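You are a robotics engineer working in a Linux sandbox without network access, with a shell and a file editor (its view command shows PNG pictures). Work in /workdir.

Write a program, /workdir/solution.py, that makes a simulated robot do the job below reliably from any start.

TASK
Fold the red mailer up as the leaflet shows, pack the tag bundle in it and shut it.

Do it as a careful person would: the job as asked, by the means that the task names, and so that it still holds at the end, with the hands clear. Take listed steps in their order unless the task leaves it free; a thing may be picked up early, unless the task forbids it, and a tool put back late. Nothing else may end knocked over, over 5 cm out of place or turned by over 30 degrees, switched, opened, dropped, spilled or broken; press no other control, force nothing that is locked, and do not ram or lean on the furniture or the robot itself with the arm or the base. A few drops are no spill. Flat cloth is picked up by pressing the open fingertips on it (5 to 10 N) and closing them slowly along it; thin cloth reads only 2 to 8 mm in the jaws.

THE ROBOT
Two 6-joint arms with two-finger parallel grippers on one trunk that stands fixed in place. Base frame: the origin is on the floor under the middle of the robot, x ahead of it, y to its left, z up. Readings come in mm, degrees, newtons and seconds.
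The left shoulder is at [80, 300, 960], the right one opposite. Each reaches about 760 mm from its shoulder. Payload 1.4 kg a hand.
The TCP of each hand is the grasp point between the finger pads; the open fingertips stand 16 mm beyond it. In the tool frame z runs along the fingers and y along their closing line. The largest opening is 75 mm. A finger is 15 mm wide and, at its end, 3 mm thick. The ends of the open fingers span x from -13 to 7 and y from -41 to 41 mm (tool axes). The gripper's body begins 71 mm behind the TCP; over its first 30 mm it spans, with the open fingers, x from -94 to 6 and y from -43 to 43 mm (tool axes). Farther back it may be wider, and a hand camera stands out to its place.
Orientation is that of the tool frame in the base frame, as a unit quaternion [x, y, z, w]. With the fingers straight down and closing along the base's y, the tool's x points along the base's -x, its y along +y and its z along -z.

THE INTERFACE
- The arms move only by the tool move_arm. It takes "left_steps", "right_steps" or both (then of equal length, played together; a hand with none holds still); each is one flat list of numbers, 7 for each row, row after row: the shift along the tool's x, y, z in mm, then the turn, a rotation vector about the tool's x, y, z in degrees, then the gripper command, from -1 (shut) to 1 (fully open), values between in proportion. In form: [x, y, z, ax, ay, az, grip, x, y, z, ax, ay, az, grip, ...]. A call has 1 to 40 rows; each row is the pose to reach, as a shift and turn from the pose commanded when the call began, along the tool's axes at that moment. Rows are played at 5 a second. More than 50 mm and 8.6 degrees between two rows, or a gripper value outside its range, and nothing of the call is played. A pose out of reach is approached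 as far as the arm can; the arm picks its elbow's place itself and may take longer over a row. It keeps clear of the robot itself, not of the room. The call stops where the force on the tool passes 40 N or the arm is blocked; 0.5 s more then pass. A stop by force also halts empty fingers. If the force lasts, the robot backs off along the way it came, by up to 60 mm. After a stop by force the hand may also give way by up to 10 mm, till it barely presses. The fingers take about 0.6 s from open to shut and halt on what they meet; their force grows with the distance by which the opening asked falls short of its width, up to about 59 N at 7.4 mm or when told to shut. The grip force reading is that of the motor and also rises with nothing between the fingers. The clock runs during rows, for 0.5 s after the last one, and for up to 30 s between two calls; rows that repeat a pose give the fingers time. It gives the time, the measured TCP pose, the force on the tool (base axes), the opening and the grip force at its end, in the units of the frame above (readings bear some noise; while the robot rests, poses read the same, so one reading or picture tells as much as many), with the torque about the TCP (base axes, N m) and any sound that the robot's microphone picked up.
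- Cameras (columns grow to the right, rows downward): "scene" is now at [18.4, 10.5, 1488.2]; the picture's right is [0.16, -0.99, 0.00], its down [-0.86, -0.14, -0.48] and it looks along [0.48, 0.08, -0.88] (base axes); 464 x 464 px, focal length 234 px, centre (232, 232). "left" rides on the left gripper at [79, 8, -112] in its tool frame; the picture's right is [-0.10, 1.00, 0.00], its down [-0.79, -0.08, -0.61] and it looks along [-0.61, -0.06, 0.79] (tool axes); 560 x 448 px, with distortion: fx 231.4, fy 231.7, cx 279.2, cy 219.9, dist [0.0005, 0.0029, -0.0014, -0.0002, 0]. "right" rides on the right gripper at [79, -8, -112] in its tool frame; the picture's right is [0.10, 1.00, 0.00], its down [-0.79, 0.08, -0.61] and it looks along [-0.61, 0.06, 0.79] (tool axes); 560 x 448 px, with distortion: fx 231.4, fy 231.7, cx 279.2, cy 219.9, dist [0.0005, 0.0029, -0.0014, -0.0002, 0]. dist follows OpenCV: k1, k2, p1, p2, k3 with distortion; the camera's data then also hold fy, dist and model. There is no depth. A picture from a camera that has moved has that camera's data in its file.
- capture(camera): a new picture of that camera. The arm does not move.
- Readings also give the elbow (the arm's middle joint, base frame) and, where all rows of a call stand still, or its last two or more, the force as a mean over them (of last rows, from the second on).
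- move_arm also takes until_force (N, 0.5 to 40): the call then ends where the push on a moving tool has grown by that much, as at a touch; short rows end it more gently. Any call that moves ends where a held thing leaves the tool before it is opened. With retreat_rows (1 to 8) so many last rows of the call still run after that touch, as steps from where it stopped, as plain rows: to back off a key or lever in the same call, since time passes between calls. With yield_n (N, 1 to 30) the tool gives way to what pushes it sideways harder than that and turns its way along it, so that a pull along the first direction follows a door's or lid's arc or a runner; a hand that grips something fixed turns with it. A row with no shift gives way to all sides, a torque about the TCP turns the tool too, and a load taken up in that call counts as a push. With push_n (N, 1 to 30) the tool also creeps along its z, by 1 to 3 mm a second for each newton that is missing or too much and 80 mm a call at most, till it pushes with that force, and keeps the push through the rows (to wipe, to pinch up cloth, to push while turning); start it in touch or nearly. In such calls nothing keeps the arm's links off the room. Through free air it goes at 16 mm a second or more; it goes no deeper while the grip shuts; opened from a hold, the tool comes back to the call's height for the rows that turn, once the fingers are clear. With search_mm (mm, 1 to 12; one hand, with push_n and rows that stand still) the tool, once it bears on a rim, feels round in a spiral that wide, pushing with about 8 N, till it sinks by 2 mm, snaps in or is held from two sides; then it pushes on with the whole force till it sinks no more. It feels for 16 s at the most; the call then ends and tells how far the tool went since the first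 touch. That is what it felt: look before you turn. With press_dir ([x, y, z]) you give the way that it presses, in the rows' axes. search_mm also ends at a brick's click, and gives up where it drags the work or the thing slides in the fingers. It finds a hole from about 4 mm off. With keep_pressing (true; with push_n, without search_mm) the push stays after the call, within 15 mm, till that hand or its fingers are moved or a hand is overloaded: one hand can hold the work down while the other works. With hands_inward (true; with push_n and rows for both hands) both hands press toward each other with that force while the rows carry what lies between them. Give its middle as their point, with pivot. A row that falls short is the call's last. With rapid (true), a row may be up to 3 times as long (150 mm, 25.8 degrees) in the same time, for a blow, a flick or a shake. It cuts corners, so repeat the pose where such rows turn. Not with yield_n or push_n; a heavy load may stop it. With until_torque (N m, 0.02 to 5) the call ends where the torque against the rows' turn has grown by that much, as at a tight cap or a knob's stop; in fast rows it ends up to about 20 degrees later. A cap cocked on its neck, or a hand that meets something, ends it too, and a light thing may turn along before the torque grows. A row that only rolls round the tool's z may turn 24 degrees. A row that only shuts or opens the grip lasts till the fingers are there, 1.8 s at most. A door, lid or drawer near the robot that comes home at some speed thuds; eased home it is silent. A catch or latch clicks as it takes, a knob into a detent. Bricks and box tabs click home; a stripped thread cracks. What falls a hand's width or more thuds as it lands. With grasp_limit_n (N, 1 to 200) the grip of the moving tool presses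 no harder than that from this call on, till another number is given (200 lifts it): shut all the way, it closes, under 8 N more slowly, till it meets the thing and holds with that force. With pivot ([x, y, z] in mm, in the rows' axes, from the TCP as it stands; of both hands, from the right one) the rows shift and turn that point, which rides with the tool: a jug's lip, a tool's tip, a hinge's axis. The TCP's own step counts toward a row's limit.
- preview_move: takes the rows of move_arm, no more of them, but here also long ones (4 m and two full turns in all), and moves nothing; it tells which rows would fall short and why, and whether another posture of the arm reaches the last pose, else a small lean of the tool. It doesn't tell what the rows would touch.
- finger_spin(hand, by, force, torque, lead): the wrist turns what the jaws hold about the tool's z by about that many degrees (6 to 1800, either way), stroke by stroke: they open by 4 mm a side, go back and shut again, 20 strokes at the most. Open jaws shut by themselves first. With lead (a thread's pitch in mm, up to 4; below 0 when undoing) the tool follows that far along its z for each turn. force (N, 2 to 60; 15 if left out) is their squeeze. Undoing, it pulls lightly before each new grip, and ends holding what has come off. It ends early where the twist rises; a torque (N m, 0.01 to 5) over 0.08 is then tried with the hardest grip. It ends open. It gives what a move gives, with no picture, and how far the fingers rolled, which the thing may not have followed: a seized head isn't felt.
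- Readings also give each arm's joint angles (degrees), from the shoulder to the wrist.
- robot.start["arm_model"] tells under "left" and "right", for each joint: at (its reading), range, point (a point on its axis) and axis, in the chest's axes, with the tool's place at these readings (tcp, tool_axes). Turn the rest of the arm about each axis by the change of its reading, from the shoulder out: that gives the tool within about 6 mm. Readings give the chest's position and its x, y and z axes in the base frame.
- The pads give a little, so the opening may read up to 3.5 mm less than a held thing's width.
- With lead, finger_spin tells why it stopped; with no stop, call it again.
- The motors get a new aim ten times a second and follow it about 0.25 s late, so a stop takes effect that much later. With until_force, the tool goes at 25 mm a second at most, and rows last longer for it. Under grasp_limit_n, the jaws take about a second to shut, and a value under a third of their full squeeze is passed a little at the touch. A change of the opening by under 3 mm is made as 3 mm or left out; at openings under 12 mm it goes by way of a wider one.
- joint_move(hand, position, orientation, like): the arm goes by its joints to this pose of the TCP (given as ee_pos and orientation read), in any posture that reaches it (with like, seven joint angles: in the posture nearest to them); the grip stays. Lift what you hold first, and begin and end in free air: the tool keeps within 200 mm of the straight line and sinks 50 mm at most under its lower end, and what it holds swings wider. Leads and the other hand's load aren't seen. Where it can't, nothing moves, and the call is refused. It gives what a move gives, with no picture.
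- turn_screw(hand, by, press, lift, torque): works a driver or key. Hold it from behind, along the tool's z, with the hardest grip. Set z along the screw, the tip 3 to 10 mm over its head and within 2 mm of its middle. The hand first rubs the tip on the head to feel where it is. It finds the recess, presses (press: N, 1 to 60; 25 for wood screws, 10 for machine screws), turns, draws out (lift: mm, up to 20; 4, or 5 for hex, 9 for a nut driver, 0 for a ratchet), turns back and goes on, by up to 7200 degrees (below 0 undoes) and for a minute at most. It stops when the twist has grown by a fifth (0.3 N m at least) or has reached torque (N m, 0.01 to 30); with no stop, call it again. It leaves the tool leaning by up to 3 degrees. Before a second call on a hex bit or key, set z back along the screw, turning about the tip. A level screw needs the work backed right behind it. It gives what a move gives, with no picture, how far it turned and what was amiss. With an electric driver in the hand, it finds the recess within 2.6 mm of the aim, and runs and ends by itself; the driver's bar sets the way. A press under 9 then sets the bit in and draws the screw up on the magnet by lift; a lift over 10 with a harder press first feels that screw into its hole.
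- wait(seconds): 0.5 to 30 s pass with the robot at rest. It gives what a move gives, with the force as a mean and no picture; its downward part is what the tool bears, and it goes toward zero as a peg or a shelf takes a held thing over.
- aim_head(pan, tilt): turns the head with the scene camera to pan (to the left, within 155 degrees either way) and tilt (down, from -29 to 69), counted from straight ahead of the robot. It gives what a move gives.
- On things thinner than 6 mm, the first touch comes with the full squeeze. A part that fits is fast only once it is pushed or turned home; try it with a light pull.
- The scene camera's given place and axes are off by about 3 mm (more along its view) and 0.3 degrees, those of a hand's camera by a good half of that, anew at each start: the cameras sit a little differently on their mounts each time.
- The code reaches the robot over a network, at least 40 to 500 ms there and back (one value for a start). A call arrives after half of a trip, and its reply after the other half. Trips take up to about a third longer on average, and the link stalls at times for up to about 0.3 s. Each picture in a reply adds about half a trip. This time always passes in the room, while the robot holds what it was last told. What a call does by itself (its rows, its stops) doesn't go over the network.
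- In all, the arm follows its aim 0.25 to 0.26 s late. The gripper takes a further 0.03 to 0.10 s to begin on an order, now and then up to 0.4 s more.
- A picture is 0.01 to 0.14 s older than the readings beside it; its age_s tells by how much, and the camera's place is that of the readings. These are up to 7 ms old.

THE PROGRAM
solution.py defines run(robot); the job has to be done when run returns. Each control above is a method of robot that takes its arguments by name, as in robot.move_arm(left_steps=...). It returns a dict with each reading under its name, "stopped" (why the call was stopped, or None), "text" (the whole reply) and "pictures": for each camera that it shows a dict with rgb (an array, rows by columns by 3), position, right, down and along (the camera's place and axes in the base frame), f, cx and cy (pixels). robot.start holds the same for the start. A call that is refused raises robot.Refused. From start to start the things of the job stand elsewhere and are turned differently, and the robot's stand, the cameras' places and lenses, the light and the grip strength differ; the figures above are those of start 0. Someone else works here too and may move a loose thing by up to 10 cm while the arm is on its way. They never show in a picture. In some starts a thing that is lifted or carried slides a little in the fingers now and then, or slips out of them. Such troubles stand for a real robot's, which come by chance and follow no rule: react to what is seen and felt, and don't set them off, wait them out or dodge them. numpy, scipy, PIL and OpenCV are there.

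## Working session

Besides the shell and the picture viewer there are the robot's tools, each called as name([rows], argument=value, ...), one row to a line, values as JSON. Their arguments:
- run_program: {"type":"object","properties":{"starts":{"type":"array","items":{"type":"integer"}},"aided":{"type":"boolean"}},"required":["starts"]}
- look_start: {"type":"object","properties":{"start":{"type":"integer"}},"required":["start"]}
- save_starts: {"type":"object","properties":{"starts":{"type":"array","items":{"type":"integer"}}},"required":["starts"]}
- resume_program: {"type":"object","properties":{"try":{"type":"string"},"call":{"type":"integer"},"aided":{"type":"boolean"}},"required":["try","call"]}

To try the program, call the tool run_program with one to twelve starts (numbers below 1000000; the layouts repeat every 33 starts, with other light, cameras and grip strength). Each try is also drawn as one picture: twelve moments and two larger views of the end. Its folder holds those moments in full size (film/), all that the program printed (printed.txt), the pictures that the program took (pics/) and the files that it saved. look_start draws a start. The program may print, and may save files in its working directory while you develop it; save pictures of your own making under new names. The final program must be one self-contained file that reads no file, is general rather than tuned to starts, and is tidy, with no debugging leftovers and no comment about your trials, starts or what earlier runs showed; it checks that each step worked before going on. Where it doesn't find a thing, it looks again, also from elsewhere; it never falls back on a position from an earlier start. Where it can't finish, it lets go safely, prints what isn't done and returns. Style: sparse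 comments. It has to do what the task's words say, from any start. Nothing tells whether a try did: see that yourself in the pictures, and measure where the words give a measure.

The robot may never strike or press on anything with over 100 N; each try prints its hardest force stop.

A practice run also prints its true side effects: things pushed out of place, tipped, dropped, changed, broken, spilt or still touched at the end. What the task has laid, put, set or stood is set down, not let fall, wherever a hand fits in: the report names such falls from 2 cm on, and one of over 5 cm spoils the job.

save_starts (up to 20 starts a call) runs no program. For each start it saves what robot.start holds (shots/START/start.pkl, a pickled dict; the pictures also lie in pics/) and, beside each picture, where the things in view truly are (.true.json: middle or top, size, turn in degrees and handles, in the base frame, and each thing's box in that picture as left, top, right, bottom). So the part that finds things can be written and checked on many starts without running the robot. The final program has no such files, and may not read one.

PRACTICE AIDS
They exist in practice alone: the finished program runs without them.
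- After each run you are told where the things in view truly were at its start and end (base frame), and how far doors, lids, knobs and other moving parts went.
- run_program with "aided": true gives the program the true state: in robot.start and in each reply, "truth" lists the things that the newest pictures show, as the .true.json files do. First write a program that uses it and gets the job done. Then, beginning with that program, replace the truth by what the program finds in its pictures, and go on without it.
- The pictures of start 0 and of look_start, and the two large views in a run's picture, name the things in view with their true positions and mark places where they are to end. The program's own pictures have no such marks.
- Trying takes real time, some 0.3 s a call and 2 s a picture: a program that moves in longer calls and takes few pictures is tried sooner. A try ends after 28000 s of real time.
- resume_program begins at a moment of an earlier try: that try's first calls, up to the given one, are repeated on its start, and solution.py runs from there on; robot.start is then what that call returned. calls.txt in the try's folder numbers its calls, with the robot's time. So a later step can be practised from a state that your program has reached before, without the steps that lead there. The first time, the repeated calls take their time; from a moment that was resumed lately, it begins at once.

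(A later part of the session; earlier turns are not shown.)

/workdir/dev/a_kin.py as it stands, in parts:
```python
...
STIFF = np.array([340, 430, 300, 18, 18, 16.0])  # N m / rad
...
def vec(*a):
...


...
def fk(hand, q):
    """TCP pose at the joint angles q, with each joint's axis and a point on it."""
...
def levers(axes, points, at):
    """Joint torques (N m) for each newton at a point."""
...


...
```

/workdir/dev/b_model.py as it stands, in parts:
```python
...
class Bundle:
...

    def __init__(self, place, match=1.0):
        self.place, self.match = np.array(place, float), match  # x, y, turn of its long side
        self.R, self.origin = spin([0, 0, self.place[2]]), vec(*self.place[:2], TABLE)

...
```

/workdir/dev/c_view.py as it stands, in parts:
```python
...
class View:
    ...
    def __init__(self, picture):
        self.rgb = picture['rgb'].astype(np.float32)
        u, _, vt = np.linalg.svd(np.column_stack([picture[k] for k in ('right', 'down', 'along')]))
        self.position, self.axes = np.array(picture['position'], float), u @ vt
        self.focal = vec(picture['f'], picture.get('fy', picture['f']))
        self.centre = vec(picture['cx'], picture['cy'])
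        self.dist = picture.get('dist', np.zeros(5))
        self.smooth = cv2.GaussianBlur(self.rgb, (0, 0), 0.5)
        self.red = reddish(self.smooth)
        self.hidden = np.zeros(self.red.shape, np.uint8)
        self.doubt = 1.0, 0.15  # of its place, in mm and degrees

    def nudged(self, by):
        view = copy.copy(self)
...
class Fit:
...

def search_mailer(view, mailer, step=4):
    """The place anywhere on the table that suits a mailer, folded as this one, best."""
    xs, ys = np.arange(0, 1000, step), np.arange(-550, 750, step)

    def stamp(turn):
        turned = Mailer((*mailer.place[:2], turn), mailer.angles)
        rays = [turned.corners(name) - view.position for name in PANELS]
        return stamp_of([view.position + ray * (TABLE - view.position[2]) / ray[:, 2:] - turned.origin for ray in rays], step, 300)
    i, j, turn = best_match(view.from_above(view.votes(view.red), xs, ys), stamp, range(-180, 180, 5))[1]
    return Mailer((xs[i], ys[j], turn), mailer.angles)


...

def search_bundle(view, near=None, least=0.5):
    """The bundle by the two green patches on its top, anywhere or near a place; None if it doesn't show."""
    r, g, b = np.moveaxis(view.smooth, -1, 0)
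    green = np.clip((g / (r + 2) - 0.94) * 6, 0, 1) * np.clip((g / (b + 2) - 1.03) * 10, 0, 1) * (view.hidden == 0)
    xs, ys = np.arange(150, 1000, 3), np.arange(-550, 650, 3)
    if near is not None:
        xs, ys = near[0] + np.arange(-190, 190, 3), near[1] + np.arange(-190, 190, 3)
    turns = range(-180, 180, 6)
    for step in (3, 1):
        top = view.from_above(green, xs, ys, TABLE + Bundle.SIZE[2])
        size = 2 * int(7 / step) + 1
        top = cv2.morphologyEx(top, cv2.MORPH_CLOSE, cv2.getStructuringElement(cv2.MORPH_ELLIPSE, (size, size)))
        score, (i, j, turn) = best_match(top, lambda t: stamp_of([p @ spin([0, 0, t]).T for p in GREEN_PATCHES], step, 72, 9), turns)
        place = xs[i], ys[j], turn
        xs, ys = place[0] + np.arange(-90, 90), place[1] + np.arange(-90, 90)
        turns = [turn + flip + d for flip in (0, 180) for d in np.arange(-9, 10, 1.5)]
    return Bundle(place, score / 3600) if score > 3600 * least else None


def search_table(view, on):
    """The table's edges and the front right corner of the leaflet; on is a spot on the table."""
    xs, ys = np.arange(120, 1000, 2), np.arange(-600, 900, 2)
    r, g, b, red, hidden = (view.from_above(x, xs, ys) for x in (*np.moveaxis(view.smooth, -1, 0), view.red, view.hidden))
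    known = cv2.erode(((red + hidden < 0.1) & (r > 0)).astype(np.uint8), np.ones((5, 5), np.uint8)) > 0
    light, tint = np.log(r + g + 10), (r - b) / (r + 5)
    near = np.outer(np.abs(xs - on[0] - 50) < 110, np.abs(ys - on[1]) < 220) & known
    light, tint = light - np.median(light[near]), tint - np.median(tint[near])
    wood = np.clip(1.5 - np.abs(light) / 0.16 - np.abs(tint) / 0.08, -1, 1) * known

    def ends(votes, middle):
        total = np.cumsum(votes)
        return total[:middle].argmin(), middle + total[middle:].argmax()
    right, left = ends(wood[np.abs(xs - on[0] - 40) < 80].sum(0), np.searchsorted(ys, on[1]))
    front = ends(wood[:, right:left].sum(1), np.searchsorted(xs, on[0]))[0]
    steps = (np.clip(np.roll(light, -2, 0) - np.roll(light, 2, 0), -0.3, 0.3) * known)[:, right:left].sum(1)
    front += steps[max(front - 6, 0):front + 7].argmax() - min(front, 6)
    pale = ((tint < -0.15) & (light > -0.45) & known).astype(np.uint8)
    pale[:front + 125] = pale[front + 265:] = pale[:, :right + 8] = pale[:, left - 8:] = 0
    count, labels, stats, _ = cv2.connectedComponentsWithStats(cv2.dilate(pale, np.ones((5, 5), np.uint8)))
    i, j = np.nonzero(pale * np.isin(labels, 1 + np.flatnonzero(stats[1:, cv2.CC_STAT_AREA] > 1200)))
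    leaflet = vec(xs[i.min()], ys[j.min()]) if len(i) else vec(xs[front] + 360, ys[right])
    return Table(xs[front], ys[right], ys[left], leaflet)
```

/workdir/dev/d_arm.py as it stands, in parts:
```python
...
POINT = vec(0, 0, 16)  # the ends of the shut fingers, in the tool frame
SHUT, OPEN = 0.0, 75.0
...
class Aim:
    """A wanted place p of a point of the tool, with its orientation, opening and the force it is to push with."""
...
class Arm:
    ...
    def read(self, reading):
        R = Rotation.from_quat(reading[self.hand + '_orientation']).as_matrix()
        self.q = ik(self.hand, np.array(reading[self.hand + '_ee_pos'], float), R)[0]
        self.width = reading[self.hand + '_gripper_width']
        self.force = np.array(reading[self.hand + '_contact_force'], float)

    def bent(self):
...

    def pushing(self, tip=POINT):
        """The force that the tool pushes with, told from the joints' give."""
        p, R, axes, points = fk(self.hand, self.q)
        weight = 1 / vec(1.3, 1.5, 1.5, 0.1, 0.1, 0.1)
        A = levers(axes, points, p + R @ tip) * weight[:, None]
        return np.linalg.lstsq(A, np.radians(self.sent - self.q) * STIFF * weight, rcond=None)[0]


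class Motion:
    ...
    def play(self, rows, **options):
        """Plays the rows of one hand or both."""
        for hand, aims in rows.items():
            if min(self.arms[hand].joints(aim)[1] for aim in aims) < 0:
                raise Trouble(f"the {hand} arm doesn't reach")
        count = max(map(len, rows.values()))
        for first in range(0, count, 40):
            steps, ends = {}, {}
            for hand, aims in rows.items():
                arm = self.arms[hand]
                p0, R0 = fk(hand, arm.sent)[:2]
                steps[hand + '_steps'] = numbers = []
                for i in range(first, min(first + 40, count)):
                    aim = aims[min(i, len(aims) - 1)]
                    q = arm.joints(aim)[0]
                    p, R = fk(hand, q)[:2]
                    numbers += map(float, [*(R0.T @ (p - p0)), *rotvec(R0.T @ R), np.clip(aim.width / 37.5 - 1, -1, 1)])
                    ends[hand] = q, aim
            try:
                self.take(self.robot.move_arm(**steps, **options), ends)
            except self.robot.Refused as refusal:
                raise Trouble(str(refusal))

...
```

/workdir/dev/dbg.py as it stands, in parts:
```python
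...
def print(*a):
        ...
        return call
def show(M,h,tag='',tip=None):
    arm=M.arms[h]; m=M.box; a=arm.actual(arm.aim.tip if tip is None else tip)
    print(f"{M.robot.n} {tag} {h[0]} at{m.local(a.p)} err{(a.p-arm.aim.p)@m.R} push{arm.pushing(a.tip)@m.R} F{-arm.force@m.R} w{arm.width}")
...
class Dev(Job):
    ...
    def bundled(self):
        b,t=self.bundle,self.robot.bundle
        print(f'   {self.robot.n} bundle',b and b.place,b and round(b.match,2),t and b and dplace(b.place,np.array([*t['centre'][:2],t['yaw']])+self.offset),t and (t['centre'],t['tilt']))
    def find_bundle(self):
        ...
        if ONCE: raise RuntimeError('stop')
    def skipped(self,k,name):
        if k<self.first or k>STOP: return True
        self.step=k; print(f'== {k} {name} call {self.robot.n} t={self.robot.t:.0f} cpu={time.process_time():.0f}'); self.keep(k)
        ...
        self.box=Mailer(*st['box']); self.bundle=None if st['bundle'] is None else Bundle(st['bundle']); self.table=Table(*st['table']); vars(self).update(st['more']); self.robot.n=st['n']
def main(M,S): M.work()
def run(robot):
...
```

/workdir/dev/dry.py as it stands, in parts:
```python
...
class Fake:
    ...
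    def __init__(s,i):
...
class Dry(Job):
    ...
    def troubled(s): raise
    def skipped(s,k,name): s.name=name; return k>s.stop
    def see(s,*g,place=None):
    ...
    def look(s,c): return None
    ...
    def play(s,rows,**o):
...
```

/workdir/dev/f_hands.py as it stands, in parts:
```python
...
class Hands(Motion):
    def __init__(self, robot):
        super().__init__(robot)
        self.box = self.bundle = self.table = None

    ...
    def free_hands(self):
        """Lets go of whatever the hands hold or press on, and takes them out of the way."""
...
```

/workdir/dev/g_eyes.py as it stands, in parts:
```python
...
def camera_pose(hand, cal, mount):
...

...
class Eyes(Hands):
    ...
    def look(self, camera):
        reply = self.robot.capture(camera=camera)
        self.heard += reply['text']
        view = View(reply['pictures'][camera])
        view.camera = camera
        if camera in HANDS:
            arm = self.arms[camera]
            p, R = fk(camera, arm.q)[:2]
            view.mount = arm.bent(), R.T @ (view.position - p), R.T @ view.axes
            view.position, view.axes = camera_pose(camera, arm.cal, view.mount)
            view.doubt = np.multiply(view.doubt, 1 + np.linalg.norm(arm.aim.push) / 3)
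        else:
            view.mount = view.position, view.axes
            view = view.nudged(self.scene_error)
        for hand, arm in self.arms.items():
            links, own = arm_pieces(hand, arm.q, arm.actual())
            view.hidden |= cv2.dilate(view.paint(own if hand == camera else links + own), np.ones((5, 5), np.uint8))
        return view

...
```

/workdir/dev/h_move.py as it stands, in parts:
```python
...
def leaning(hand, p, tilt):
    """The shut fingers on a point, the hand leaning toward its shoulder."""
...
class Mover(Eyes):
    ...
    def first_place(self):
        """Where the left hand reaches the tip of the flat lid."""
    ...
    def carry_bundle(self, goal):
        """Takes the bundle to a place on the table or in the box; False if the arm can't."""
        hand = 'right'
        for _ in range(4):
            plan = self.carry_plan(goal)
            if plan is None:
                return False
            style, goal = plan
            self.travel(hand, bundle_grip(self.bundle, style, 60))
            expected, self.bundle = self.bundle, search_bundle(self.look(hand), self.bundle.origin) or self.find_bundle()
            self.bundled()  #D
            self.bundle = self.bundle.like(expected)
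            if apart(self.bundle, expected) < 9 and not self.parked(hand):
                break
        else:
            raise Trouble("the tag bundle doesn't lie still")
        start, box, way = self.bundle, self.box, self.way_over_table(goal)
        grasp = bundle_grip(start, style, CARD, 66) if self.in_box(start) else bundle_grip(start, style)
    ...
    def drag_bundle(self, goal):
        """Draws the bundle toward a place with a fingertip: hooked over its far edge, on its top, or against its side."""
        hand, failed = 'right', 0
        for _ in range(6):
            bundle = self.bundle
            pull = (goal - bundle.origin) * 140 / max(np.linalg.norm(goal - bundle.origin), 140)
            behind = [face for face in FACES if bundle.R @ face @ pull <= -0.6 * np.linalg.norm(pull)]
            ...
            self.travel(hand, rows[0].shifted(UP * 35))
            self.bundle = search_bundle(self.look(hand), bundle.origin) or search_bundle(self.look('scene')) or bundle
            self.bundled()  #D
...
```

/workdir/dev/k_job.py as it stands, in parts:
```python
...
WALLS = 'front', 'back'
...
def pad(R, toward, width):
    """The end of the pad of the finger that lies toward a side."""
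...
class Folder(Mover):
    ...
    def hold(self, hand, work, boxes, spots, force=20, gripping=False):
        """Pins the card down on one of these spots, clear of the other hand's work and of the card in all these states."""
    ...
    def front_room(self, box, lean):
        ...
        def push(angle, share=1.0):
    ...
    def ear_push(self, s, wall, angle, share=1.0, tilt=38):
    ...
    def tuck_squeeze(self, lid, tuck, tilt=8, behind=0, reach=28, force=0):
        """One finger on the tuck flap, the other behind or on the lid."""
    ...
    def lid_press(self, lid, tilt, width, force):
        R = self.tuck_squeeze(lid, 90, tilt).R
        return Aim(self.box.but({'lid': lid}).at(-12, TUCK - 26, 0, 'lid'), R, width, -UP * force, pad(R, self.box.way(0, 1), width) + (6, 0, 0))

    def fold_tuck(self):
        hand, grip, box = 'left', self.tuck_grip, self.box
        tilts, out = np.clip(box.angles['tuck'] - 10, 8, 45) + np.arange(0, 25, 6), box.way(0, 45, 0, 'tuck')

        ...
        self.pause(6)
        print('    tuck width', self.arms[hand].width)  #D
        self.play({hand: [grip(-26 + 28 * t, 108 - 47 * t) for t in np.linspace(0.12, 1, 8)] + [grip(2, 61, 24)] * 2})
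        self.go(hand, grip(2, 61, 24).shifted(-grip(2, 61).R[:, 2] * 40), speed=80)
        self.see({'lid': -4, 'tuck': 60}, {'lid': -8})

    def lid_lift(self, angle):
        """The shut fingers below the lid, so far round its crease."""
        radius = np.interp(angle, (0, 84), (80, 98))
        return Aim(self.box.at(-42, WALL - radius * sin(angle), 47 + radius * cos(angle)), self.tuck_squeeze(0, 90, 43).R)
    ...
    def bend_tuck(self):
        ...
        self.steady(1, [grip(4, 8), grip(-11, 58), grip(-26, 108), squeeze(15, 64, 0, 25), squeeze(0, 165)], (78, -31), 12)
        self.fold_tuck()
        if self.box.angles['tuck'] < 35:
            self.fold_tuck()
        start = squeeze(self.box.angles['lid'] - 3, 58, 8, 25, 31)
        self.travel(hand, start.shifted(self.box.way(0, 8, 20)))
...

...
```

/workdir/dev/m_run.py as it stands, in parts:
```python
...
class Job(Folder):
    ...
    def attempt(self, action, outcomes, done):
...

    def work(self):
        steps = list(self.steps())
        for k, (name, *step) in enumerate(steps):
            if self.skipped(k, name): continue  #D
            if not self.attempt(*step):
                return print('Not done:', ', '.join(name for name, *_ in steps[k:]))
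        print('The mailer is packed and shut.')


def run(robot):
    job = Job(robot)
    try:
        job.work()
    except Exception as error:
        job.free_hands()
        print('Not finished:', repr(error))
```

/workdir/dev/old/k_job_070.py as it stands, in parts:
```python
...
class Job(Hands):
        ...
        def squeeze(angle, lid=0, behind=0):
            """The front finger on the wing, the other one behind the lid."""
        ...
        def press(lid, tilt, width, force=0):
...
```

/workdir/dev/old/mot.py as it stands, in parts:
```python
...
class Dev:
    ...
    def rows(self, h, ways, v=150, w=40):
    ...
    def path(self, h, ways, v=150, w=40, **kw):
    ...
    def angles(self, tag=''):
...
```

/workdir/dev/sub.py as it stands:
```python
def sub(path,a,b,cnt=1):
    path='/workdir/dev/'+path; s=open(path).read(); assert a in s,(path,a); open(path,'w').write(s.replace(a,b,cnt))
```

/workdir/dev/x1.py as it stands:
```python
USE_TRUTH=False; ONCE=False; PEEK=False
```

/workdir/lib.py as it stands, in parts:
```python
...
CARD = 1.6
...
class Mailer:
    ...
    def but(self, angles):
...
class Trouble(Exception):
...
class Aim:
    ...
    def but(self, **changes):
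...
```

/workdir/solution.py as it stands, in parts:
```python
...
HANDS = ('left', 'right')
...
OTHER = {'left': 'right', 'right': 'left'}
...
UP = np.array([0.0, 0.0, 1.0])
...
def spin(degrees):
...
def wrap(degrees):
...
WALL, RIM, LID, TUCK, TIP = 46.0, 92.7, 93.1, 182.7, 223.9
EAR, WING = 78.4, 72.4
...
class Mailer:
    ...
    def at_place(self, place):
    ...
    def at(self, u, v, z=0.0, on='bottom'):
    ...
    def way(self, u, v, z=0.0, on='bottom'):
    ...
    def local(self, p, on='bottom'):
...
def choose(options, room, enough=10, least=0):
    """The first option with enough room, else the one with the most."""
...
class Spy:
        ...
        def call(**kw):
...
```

View /workdir/v/a.png

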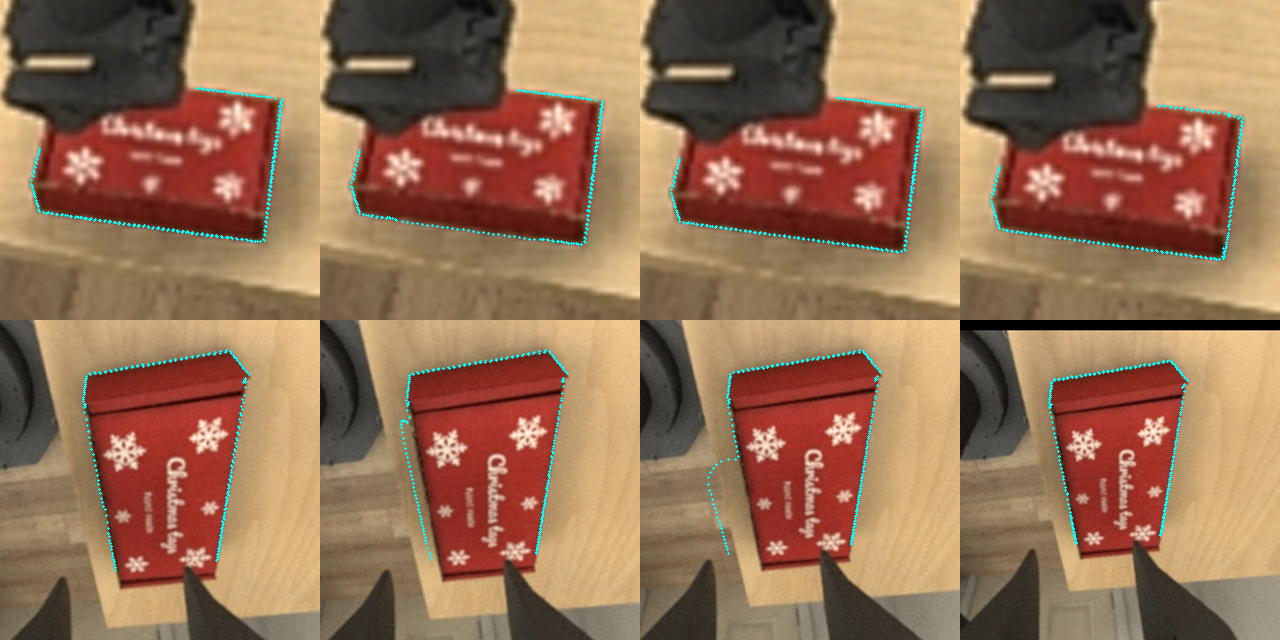

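```bash
cd /workdir; python3 - <<'E'
import sys; sys.path.insert(0,'dev')
from sub import sub
sub('c_view.py','''def search_mailer(view, mailer, step=4):
    """The place anywhere on the table that suits a mailer, folded as this one, best."""
    xs, ys = np.arange(0, 1000, step), np.arange(-550, 750, step)
''','''def search_mailer(view, mailer, step=4):
    """The place anywhere on the table that suits a mailer, folded as this one, best."""
    xs, ys = np.arange(0, 1000, step), np.arange(-550, 750, step)
    # a shut box looks much the same either way round
    turns = mailer.place[2] + (np.arange(-85, 90, 5) if mailer.angles['lid'] > 45 and mailer.angles['back'] > 75 else np.arange(-180, 180, 5))
''')
sub('c_view.py',"stamp, range(-180, 180, 5))[1]","stamp, turns)[1]")
sub('c_view.py','''    """The bundle by the two green patches on its top, anywhere or near a place; None if it doesn't show."""''',
'''    """The bundle by the two green patches on its top, anywhere or near where it has lain; None if it doesn't show."""''')
sub('c_view.py','''    xs, ys = np.arange(150, 1000, 3), np.arange(-550, 650, 3)
    if near is not None:
        xs, ys = near[0] + np.arange(-190, 190, 3), near[1] + np.arange(-190, 190, 3)
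    turns = range(-180, 180, 6)
''','''    xs, ys, turns, flips = np.arange(150, 1000, 3), np.arange(-550, 650, 3), np.arange(-180, 180, 6), (0, 180)
    if near is not None:
        xs, ys = (middle + np.arange(-190, 190, 3) for middle in near.place[:2])
        turns, flips = near.place[2] + np.arange(-84, 85, 6), (0,)
''')
sub('c_view.py',"for flip in (0, 180) for d in","for flip in flips for d in")
sub('h_move.py',"search_bundle(self.look(hand), self.bundle.origin) or","search_bundle(self.look(hand), self.bundle) or")
sub('h_move.py',"search_bundle(self.look(hand), bundle.origin) or","search_bundle(self.look(hand), bundle) or")
sub('k_job.py','''    def fold_tuck(self):
''','''    def fold_tuck(self):
        """Creases the tuck flap; whether it has."""
''')
sub('k_job.py',"""        print('    tuck width', self.arms[hand].width)  #D
""","""        held = self.arms[hand].width > CARD / 2
""")
sub('k_job.py',"""        self.see({'lid': -4, 'tuck': 60}, {'lid': -8})
""","""        self.see({'lid': -4, 'tuck': 60}, {'lid': -8})
        if held:
            self.box = self.box.but({'tuck': 61})
        return self.box.angles['tuck'] > 35
""")
sub('k_job.py',"""        self.fold_tuck()
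        if self.box.angles['tuck'] < 35:
            self.fold_tuck()
""","""        if not any(self.fold_tuck() for _ in range(2)):
            raise Trouble("the tuck flap doesn't fold")
""")
E
cat dev/dry.py; cat dry.sh; grep -n "#D" dev/[a-m]_*.py | cut -c1-140; python3 -m pyflakes --version; python3 -m vulture --version; python3 -m pycodestyle --version
```

```text
import sys,pickle,time,traceback,builtins; sys.path.insert(0,'/workdir')
import lib
from lib import *
np.set_printoptions(precision=0, suppress=True, linewidth=200)
T=pickle.load(open('/workdir/dev/tables.pk','rb')); L=pickle.load(open('/workdir/dev/layouts.pk','rb'))
GN='margin links h1 h2 bodyH bodyL floor card leaflet'.split()
class Fake:
    Refused=KeyError
    def __init__(s,i):
        s.start=pickle.load(open(f'/workdir/shots/{i}/start.pkl','rb')); s.r={k:v for k,v in s.start.items() if k!='pictures'}; s.r['text']='heard: click'; s.n=0; s.rows=0
    def move_arm(s,**kw):
        s.n+=1
        for h in HANDS:
            if h+'_steps' in kw:
                rows=np.array(kw[h+'_steps']).reshape(-1,7); s.rows+=len(rows); prev=np.zeros(7)
                for r in rows:
                    if np.linalg.norm(r[:3]-prev[:3])>50 or np.linalg.norm(rotvec(spin(prev[3:6]).T@spin(r[3:6])))>8.6: raise KeyError(f'row too long {r-prev}')
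                    prev=r
                R=Rotation.from_quat(s.r[h+'_orientation']).as_matrix(); s.r[h+'_ee_pos']=np.array(s.r[h+'_ee_pos'])+R@r[:3]; s.r[h+'_orientation']=Rotation.from_matrix(R@spin(r[3:6])).as_quat(); s.r[h+'_gripper_width']=(r[6]+1)*37.5
        return s.r
    def wait(s,**kw): return s.r
    def joint_move(s,**kw): return s.r
class Dry(Job):
    def __getattr__(s,n):
        if n in('peek','bundled','override'): return lambda *a:None
        raise AttributeError(n)
    def troubled(s): raise
    def skipped(s,k,name): s.name=name; return k>s.stop
    def see(s,*g,place=None):
        if g: s.box=s.box.but(g[s.__dict__.pop('pick',0)])
        return s.box
    def turn_wing(s,k): super().turn_wing(k); s.pick=1
    def look(s,c): return None
    def find_bundle(s): return s.bundle
    def check_hold(s): pass
    def survey(s):
        s.play({h:s.swing(h,a.aim_at(PARK,SHUT)) for h,a in s.arms.items()})
        t=T[s.i]; s.box=Mailer(L[s.i]['m']); s.bundle=Bundle(L[s.i]['b']); r={6:-170,16:-170,26:-270}.get(s.i,round((t[1]+20)/50)*50-20); s.table=Table(t[0],r,r+680,t[3])
    def calibrate(s,n):
        s.park()
        for h in HANDS:
            v=s.viewpoints(h,n,[]); s.log.append(f'v{len(v)}')
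            for a in v: s.travel(h,a)
            s.park(h)
    def drag(s,rows,*f): s.log.append('.' if len(rows)==2 else f'z{list(rows.values())[0][0].p[2]-TABLE:.0f}'); super().drag(rows,*f)
    def prepare(s): super().prepare(); s.log.append(f'R{s.bundle_room(s.bundle):.0f}@{outward("right",s.bundle.origin)[1]:.0f}')
    def carry_bundle(s,goal):
        ok=super().carry_bundle(goal)
        if ok: s.log.append(f'carry{goal.place}')
        return ok
    def play(s,rows,**o):
        for i in range(max(map(len,rows.values()))):
            now={h:rows[h][min(i,len(rows[h])-1)] if h in rows else s.arms[h].aim for h in HANDS}
            if i%2==0 and s.table or s.table and i==max(map(len,rows.values()))-1:
                for h in rows:
                    s.room(h,[now[h]],now[OTHER[h]]); who=next(f.name for f in traceback.extract_stack()[::-1] if f.name not in('play','go','together','travel','park','let_go'))
                    for n,g in zip(GN,s.gaps):
                        if g<(4 if n in('margin','links','bodyH','bodyL') else 2): k=(s.name[:9],who,h[0],n); s.low[k]=min(s.low.get(k,99),g)
        super().play(rows,**o)
def one(i,stop=99):
    M=Dry(Fake(i)); M.i=i; M.log=[]; M.low={}; M.stop=stop; t=time.time()
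    lib.search_bundle=lambda *a,**k:M.bundle; lib.print=lambda *a:M.log.append(' '.join(map(str,a))[:40])
    try: M.work()
    except Exception as e:
        M.log.append(f'FAIL {M.name} {e!r} '+'<'.join(f'{f.name}' for f in traceback.extract_tb(e.__traceback__)[::-1][:6])+str(M.gaps))
    builtins.print(i,f'xe={T[i][0]:.0f}',' '.join(M.log),f'calls={M.robot.n} rows={M.robot.rows} cpu={time.time()-t:.0f}',''.join(f'\n      {" ".join(k)} {v:.0f}' for k,v in M.low.items()),flush=True)
if __name__=='__main__':
    stop=int(sys.argv[1])
    for i in map(int,sys.argv[2:]): one(i,stop)
export OMP_NUM_THREADS=1; cd /workdir
python3 dev/dry.py ${1:-99} $(seq 0 2 32) > v/d1.txt 2>&1 & python3 dev/dry.py ${1:-99} $(seq 1 2 32) > v/d2.txt 2>&1; wait
cat v/d1.txt v/d2.txt | sed 's/ *alongs [^O]*The/ The/; s/The mailer is packed and shut./OK/; s/v3 v3 //; s/v5 v5 //; s/calls=.*//; s/carry\[[^]]*\]/c/g; s/\. /./g; s/xe=//; s/  */ /g' | cut -c1-130 | tr '\n' ';' | cut -c1-2500
dev/g_eyes.py:54:        self.saw(views, guesses, doubt, fit)  #D
dev/g_eyes.py:58:        self.override()  #D
dev/g_eyes.py:104:        self.stocked(view)  #D
dev/g_eyes.py:132:        self.sighted(view, fit)  #D
dev/g_eyes.py:175:        self.adjusted(solved)  #D
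dev/h_move.py:236:            self.bundled()  #D
dev/h_move.py:297:            self.bundled()  #D
dev/k_job.py:127:                print('    alongs', alongs, self.box.local(tool.p), tool.width)  #D
dev/k_job.py:217:        self.peek()  #D
dev/k_job.py:269:        self.peek()  #D
dev/k_job.py:384:        self.peek()  #D
dev/k_job.py:388:        self.peek()  #D
dev/k_job.py:400:        self.peek()  #D
dev/k_job.py:404:                self.peek()  #D
dev/k_job.py:480:        self.peek()  #D
dev/k_job.py:563:        print('    reach', round(reach, 1))  #D
dev/k_job.py:565:        self.peek()  #D
dev/k_job.py:578:            self.peek()  #D
dev/k_job.py:584:        self.peek()  #D
dev/m_run.py:65:                self.troubled()  #D
dev/m_run.py:77:            if self.skipped(k, name): continue  #D
python3.13: No module named pyflakes
python3.13: No module named vulture
python3.13: No module named pycodestyle
```

```bash
cd /workdir; python3 - <<'E'
import sys; sys.path.insert(0,'dev')
from sub import sub
old='''
    def pushing(self, tip=POINT):
        """The force that the tool pushes with, told from the joints' give."""
        p, R, axes, points = fk(self.hand, self.q)
        weight = 1 / vec(1.3, 1.5, 1.5, 0.1, 0.1, 0.1)
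        A = levers(axes, points, p + R @ tip) * weight[:, None]
        return np.linalg.lstsq(A, np.radians(self.sent - self.q) * STIFF * weight, rcond=None)[0]
'''
sub('d_arm.py',old,'')
sub('d_arm.py',"""        self.force = np.array(reading[self.hand + '_contact_force'], float)
""","""        self.force = np.array(reading[self.hand + '_contact_force'], float)  #D
""")
sub('dbg.py',"def show(M,h",'''def pushing(self, tip=POINT):
    p, R, axes, points = fk(self.hand, self.q)
    weight = 1 / vec(1.3, 1.5, 1.5, 0.1, 0.1, 0.1)
    A = levers(axes, points, p + R @ tip) * weight[:, None]
    return np.linalg.lstsq(A, np.radians(self.sent - self.q) * STIFF * weight, rcond=None)[0]
Arm.pushing=pushing
def show(M,h''')
sub('b_model.py','''    def __init__(self, place, match=1.0):
        self.place, self.match = np.array(place, float), match  # x, y, turn of its long side
''','''    def __init__(self, place):
        self.place = np.array(place, float)  # x, y, turn of its long side
''')
sub('c_view.py',"return Bundle(place, score / 3600) if score > 3600 * least else None","return Bundle(place) if score > 1800 else None")
sub('c_view.py',"def search_bundle(view, near=None, least=0.5):","def search_bundle(view, near=None):")
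sub('dbg.py',"b and round(b.match,2),","")
sub('c_view.py','''        self.doubt = 1.0, 0.15  # of its place, in mm and degrees
''','''        self.doubt = 1.0, 0.15  # of its place, in mm and degrees
        self.camera = self.mount = None
''')
sub('f_hands.py',"self.box = self.bundle = self.table = None","self.box = self.bundle = self.table = self.gaps = None")
sub('m_run.py','''    def work(self):
        steps = list(self.steps())
        for k, (name, *step) in enumerate(steps):
            if self.skipped(k, name): continue  #D
            if not self.attempt(*step):
                return print('Not done:', ', '.join(name for name, *_ in steps[k:]))
        print('The mailer is packed and shut.')


def run(robot):
    job = Job(robot)
    try:
        job.work()
    except Exception as error:
        job.free_hands()
        print('Not finished:', repr(error))
''','''    def work(self):
        """Does the steps in their order; gives the names of those that are left."""
        steps = list(self.steps())
        for k, (name, *step) in enumerate(steps):
            if self.skipped(k, name): continue  #D
            try:
                if self.attempt(*step):
                    continue
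            except Exception as error:
                print('Error:', repr(error))
                self.crashed()  #D
            with suppress(Exception):
                self.free_hands()
            return [name for name, *_ in steps[k:]]
        return []


def run(robot):
    left = Job(robot).work()
    print('Not done: ' + ', '.join(left) if left else 'The mailer is packed and shut.')
''')
sub('dbg.py',"def main(M,S): M.work()","def main(M,S): print('left:',M.work())")
sub('dbg.py',"    def skipped(self,k,name):","    def crashed(self): raise\n    def skipped(self,k,name):")
sub('dry.py',"    def troubled(s): raise","    def troubled(s): raise\n    def crashed(s): raise")
sub('dry.py',"try: M.work()","try: M.log.append(' '.join(M.work()) or 'OK')")
s=open('dev/a_kin.py').read()
if not s.startswith('"""'):
    s='''"""Folds the red mailer, packs the tag bundle in it and shuts it.

A model of the mailer's panels is fitted to the pictures before and after every fold. The arms' and cameras' errors are
learnt from views of the flat blank, and forces are applied by commanding the soft joints beyond the touch.
Lengths are in mm, angles in degrees, forces in N.
"""
'''+s
    open('dev/a_kin.py','w').write(s)
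E
cat > final.py <<'E'
import ast,glob,re,collections,builtins,sys
src=''.join(open(f).read() for f in sorted(glob.glob('/workdir/dev/[a-m]_*.py')))
src=''.join(l for l in src.splitlines(True) if not l.rstrip().endswith('#D'))
src=re.sub(r'\n{4,}','\n\n\n',src).rstrip('\n')+'\n'
tree=ast.parse(src)
used=collections.Counter()
for n in ast.walk(tree):
    if isinstance(n,ast.Name) and isinstance(n.ctx,ast.Load): used[n.id]+=1
    if isinstance(n,ast.Attribute) and isinstance(n.ctx,ast.Load): used[n.attr]+=1
defined=set()
for n in ast.walk(tree):
    if isinstance(n,(ast.FunctionDef,ast.ClassDef)): names=[n.name]
    elif isinstance(n,ast.Name) and isinstance(n.ctx,ast.Store): names=[n.id]
    elif isinstance(n,ast.Attribute) and isinstance(n.ctx,ast.Store): names=[n.attr]
    elif isinstance(n,ast.alias): names=[n.asname or n.name]
    else: names=[]
    for x in names:
        defined.add(x)
        if not used[x] and x not in('_','run','__init__'): print('unused',x,n.lineno)
for f in ast.walk(tree):
    if isinstance(f,ast.FunctionDef):
        loads={n.id for n in ast.walk(f) if isinstance(n,ast.Name) and isinstance(n.ctx,ast.Load)}
        for n in ast.walk(f):
            x=n.id if isinstance(n,ast.Name) and isinstance(n.ctx,ast.Store) else n.arg if isinstance(n,ast.arg) else None
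            if x and x not in loads and x not in('_','self'): print('unused local',f.name,x)
for n in ast.walk(tree):
    if isinstance(n,ast.Attribute) and isinstance(n.value,ast.Name) and n.value.id=='self' and n.attr not in defined: print('undefined',n.attr,n.lineno)
print(len(src.splitlines()),'lines; longest',max(map(len,src.splitlines())),'; over 140:',sum(len(l)>140 for l in src.splitlines()))
open(sys.argv[1] if len(sys.argv)>1 else '/workdir/solution.py','w').write(src)
E
python3 final.py v/fin.py; ./mk.sh dev/x1.py; bash dry.sh
```

```text
unused numbers 637
unused numbers 642
unused local search_table count
unused local play numbers
unused local play numbers
unused local lift_side a
2033 lines; longest 158 ; over 140: 11
0 222 c c ...R0@281 alongs [14.26.] [-96. -6. 13.] 47 alongs [10.32.] [-95.-11. 12.] 40 c c reach 21.7 OK ; front wal front_wall l bodyH 1;2 318 z19 ..R30@586 alongs [15.26.] [-95. -6. 14.] 47 alongs [11.31.] [-95.-10. 12.] 40 c reach 21.5 OK ;4 220 c ..R36@528 alongs [14.26.] [-96. -6. 13.] 47 alongs [10.32.] [-95.-11. 12.] 40 c reach 21.7 OK ; front wal front_wall l bodyH 1;6 270 c ...R16@532 alongs [14.26.] [-96. -6. 13.] 47 alongs [10.32.] [-95.-11. 12.] 40 c reach 21.7 OK ;8 319 ...R15@542 alongs [14.26.] [-96. -6. 13.] 47 alongs [10.32.] [-95.-11. 12.] 40 c reach 21.7 OK ;10 318 c ...R49@522 alongs [14.26.] [-96. -6. 13.] 47 alongs [10.32.] [-95.-11. 12.] 40 c reach 21.7 OK ;12 270 c ...R29@540 alongs [14.26.] [-96. -6. 13.] 47 alongs [10.32.] [-95.-11. 12.] 40 c reach 21.7 OK ;14 319 c ..R27@539 alongs [14.26.] [-96. -6. 13.] 47 alongs [10.32.] [-95.-11. 12.] 40 c reach 21.7 OK ;16 269 c .R16@531 alongs [14.26.] [-96. -6. 13.] 47 alongs [10.32.] [-95.-11. 12.] 40 c reach 21.7 OK ;18 369 ...R37@621 alongs [14.27.] [-96. -7. 13.] 47 alongs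 [ 9.32.] [-95.-12. 11.] 40 z19 c c reach 21.7 OK ;20 417 c ...R29@616 alongs [12.27.] [-96. -8. 10.] 47 alongs [ 7.33.] [-95.-13. 9.] 42 alongs [12.20.] [-96. -4. 11.] 55 alongs [ ;22 372 z19 ...R11@590 alongs [14.26.] [-95. -6. 13.] 47 alongs [10.31.] [-95.-10. 11.] 40 z19 c reach 21.6 OK ;24 221 c ..R27@501 alongs [14.26.] [-96. -6. 13.] 47 alongs [10.32.] [-95.-11. 12.] 40 c reach 21.7 OK ; front wal front_wall l bodyH 1;26 322 ...R32@570 alongs [14.26.] [-96. -6. 13.] 47 alongs [10.32.] [-95.-11. 12.] 40 c reach 21.7 OK ;28 320 ....R59@597 alongs [14.26.] [-96. -6. 13.] 47 alongs [10.32.] [-95.-11. 12.] 40 c reach 21.7 OK ;30 419 z19 ...R40@612 alongs [12.27.] [-96. -8. 10.] 47 alongs [ 7.33.] [-95.-13. 9.] 42 alongs [11.20.] [-96. -5. 11.] 55 alongs ;32 269 c .R28@539 alongs [14.26.] [-96. -6. 13.] 47 alongs [10.32.] [-95.-11. 12.] 40 c reach 21.7 OK ;1 371 c ..R30@580 alongs [14.27.] [-96. -7. 12.] 47 alongs [ 9.32.] [-95.-12. 11.] 40 c reach 21.7 OK ;3 269 c ...R27@539 alongs [14.26.] [-96. -6. 13.] 47 alongs [10.32.] [-95.-11. 12.] 40 c reach 21.7 OK ;5 370 z22 .z2 ..R14@589 alongs [14.26.] [-95. -6. 13.] 47 alongs [10.31.] [-95.-10. 11.] 40 z19 c c reach 21.6 OK ;7 317 ....R76@557 alongs [14.26.] [-96. -6. 13.] 47 alongs [10.32.] [-95.-11. 12.] 40 c reach 21.7 OK ;9 268 c ...R35@527 alongs [14.26.] [-96. -6. 13.] 47 alongs [10.32.] [-95.-11. 12.] 40 c reach 21.7 OK ;11 271 c ...R37@530 alongs [14.26.] [-96.
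```

```bash
cd /workdir; cat v/d1.txt v/d2.txt | grep -v "^  " | sed 's/ alongs \[[^]]*\] \[[^]]*\] [0-9.]*//g' | grep -v " OK " | cut -c1-200; echo; grep -c " OK " v/d1.txt v/d2.txt; awk 'length>140 {print FILENAME": "FNR": "$0}' dev/[a-m]_*.py
```

```text
v/d1.txt:17
v/d2.txt:16
dev/c_view.py: 210:     turns = mailer.place[2] + (np.arange(-85, 90, 5) if mailer.angles['lid'] > 45 and mailer.angles['back'] > 75 else np.arange(-180, 180, 5))
dev/g_eyes.py: 169:                     p, R = camera_pose(camera, cal[camera], mount) if camera in HANDS else (mount[0] + scene[:3], spin(scene[3:]) @ mount[1])
dev/h_move.py: 136:                 self.box = planned = blank.at_place(path[len(rows['left']) - 1] if len(rows) == 2 else (*self.first_place[:2], blank.place[2]))
dev/h_move.py: 145:         return {hand: [leaning(hand, start + (end - start) * t, tilt) for t in np.linspace(0, 1, int(np.linalg.norm(end - start) / 12) + 2)]}
dev/k_job.py: 117:             alongs = choose((vec(a + aside, a - aside) for a in np.arange(26, 36, 0.5)), lambda a: OPEN - press(angles, a).width, 0, -np.inf)
dev/k_job.py: 126:                 alongs = vec(*(s * box.local(tool.p + box.way(0, k * (tool.width + 11) / 2), (wall + ' ear', s))[0] - EAR for wall, k in zip(WALLS, (-1, 1))))
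dev/k_job.py: 254:         if not 4 < self.table.front - self.box.at(-42, -RIM)[0] < 35 or abs(wrap(self.box.place[2] + 85)) > 18 or self.front_room(self.box, 6) < 0:
dev/k_job.py: 322:         self.hold(OTHER[hand], [self.ear_push(s, wall, a) for wall in WALLS for a in (-25, 60, 110, 160)], [self.box], [(-s * 10, 0), (-s * 25, 0)])
dev/k_job.py: 335:                 self.play({hand: [push(a) for a in np.arange(first + 10, 162, 9)] + [push(162)] * dwell + [push(a, 0) for a in range(150, 60, -14)]})
dev/k_job.py: 512:         return Aim(self.box.but({'lid': lid}).at(-12, TUCK - 26, 0, 'lid'), R, width, -UP * force, pad(R, self.box.way(0, 1), width) + (6, 0, 0))
dev/k_job.py: 559:                 squeeze(20, 80, -8, 15, force=2), squeeze(22, 95, -8, 10, force=3), squeeze(22, 106, -8, 8, force=4), speed=45, grasp_limit_n=40)
```

```bash
cd /workdir; python3 - <<'E'
import sys; sys.path.insert(0,'dev')
from sub import sub
sub('c_view.py',"""    turns = mailer.place[2] + (np.arange(-85, 90, 5) if mailer.angles['lid'] > 45 and mailer.angles['back'] > 75 else np.arange(-180, 180, 5))
""","""    most = 85 if mailer.angles['lid'] > 45 and mailer.angles['back'] > 75 else 180
""")
sub('c_view.py',"stamp, turns)[1]","stamp, mailer.place[2] + np.arange(-most, most, 5))[1]")
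sub('g_eyes.py',"""                    p, R = camera_pose(camera, cal[camera], mount) if camera in HANDS else (mount[0] + scene[:3], spin(scene[3:]) @ mount[1])
""","""                    if camera in HANDS:
                        p, R = camera_pose(camera, cal[camera], mount)
                    else:
                        p, R = mount[0] + scene[:3], spin(scene[3:]) @ mount[1]
""")
sub('h_move.py',"""                self.box = planned = blank.at_place(path[len(rows['left']) - 1] if len(rows) == 2 else (*self.first_place[:2], blank.place[2]))
""","""                place = path[len(rows['left']) - 1] if len(rows) == 2 else (*self.first_place[:2], blank.place[2])
                self.box = planned = blank.at_place(place)
""")
sub('h_move.py',"""        return {hand: [leaning(hand, start + (end - start) * t, tilt) for t in np.linspace(0, 1, int(np.linalg.norm(end - start) / 12) + 2)]}
""","""        return {hand: [leaning(hand, p, tilt) for p in np.linspace(start, end, int(np.linalg.norm(end - start) / 12) + 2)]}
""")
sub('k_job.py',"""            alongs = choose((vec(a + aside, a - aside) for a in np.arange(26, 36, 0.5)), lambda a: OPEN - press(angles, a).width, 0, -np.inf)
""","""            options = (vec(a + aside, a - aside) for a in np.arange(26, 36, 0.5))
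            alongs = choose(options, lambda option: OPEN - press(angles, option).width, 0, -np.inf)
""")
sub('k_job.py',"""                alongs = vec(*(s * box.local(tool.p + box.way(0, k * (tool.width + 11) / 2), (wall + ' ear', s))[0] - EAR for wall, k in zip(WALLS, (-1, 1))))
""","""                touches = (tool.p + box.way(0, k * (tool.width + 11) / 2) for k in (-1, 1))
                alongs = vec(*(s * box.local(p, (wall + ' ear', s))[0] - EAR for wall, p in zip(WALLS, touches)))
""")
sub('k_job.py',"""        if not 4 < self.table.front - self.box.at(-42, -RIM)[0] < 35 or abs(wrap(self.box.place[2] + 85)) > 18 or self.front_room(self.box, 6) < 0:
""","""        overhang = self.table.front - self.box.at(-42, -RIM)[0]
        if not 4 < overhang < 35 or abs(wrap(self.box.place[2] + 85)) > 18 or self.front_room(self.box, 6) < 0:
""")
sub('k_job.py',"""        self.hold(OTHER[hand], [self.ear_push(s, wall, a) for wall in WALLS for a in (-25, 60, 110, 160)], [self.box], [(-s * 10, 0), (-s * 25, 0)])
""","""        work = [self.ear_push(s, wall, a) for wall in WALLS for a in (-25, 60, 110, 160)]
        self.hold(OTHER[hand], work, [self.box], [(-s * 10, 0), (-s * 25, 0)])
""")
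sub('k_job.py',"""                self.play({hand: [push(a) for a in np.arange(first + 10, 162, 9)] + [push(162)] * dwell + [push(a, 0) for a in range(150, 60, -14)]})
""","""                over = [push(a) for a in np.arange(first + 10, 162, 9)] + [push(162)] * dwell
                self.play({hand: over + [push(a, 0) for a in range(150, 60, -14)]})
""")
sub('k_job.py',"""        R = self.tuck_squeeze(lid, 90, tilt).R
        return Aim(self.box.but({'lid': lid}).at(-12, TUCK - 26, 0, 'lid'), R, width, -UP * force, pad(R, self.box.way(0, 1), width) + (6, 0, 0))
""","""        p, R = self.box.but({'lid': lid}).at(-12, TUCK - 26, 0, 'lid'), self.tuck_squeeze(lid, 90, tilt).R
        return Aim(p, R, width, -UP * force, pad(R, self.box.way(0, 1), width) + (6, 0, 0))
""")
sub('k_job.py',"""squeeze(22, 106, -8, 8, force=4), speed=45, grasp_limit_n=40)
""","""squeeze(22, 106, -8, 8, force=4),
                speed=45, grasp_limit_n=40)
""")
sub('d_arm.py',"""                steps[hand + '_steps'] = numbers = []
""","""                numbers = []
""")
sub('d_arm.py',"""                    ends[hand] = q, aim
            try:""","""                steps[hand + '_steps'], ends[hand] = numbers, (q, aim)
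            try:""")
sub('c_view.py',"    count, labels, stats, _ = cv2.conn","    _, labels, stats, _ = cv2.conn")
sub('c_view.py',"""    # a shut box looks much the same either way round
""","""    # a shut box looks much the same either way round
""")
E
./mk.sh dev/x1.py; python3 dev/dry.py 99 5 12 | sed 's/ alongs \[[^]]*\] \[[^]]*\] [0-9.]*//g' | cut -c1-200; python3 final.py; python3 -m py_compile solution.py; grep -n "#" solution.py | grep -v "# -----" | cut -c1-150
```

```text
5 xe=370 v3 v3 z22 . z2 . . v5 v5 R14@589         z19 carry[409. -72. -90.] carry[426. 100. -90.]     reach 21.6 OK calls=225 rows=2683 cpu=11 
12 xe=270 v3 v3 carry[ 580. -155.   90.] . . . v5 v5 R29@540         carry[412.  75. -90.]     reach 21.7 OK calls=207 rows=2426 cpu=8 
unused local lift_side a
2043 lines; longest 140 ; over 140: 0
31:STIFF = np.array([340, 430, 300, 18, 18, 16.0])  # N m / rad
32:FLEX = 0.2  # share of a joint's give that its motor doesn't read
33:# joint offsets, shoulder shift and tilt, camera shift and turn
138:# Its frame: origin on the table under the middle of the bottom, u along the box, v toward the lid, z up.
183:        self.place = np.array(place, float)  # x, y, turn of u
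242:        self.place = np.array(place, float)  # x, y, turn of its long side
286:        self.doubt = 1.0, 0.15  # of its place, in mm and degrees
477:    # a shut box looks much the same either way round
538:POINT = vec(0, 0, 16)  # the ends of the shut fingers, in the tool frame
703:# balls round the links: link, place, radius
901:        self.loose = set()  # the creases that may have moved
902:        self.sights = []  # for each place of the flat blank: that place and the cameras' poses as it showed them
1274:            # over the box, the hand may nudge the open lid
1367:LID_DEPTH = 78  # from the TCP to the crease of the pinched lid
1368:TUCKED = 122  # far enough for the tuck flap to pass inside the front wall, but it stays springy and holds the lid
1492:            # the fingers have slid along the ears; the walls now rest steeper, which gives a better hold
1529:        # a first lift leaves the edge just off the table, where the pad gets below it
1740:            # walls that lean in would prop the top strip
1762:            # it only takes while the front and back walls are square
1847:            # a wing that stands out more would jam on the side wall
1917:        # the opening that clamps the flap at the right angle depends on where the finger has landed on it
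1940:        # a crease that is held for a while springs back less
```

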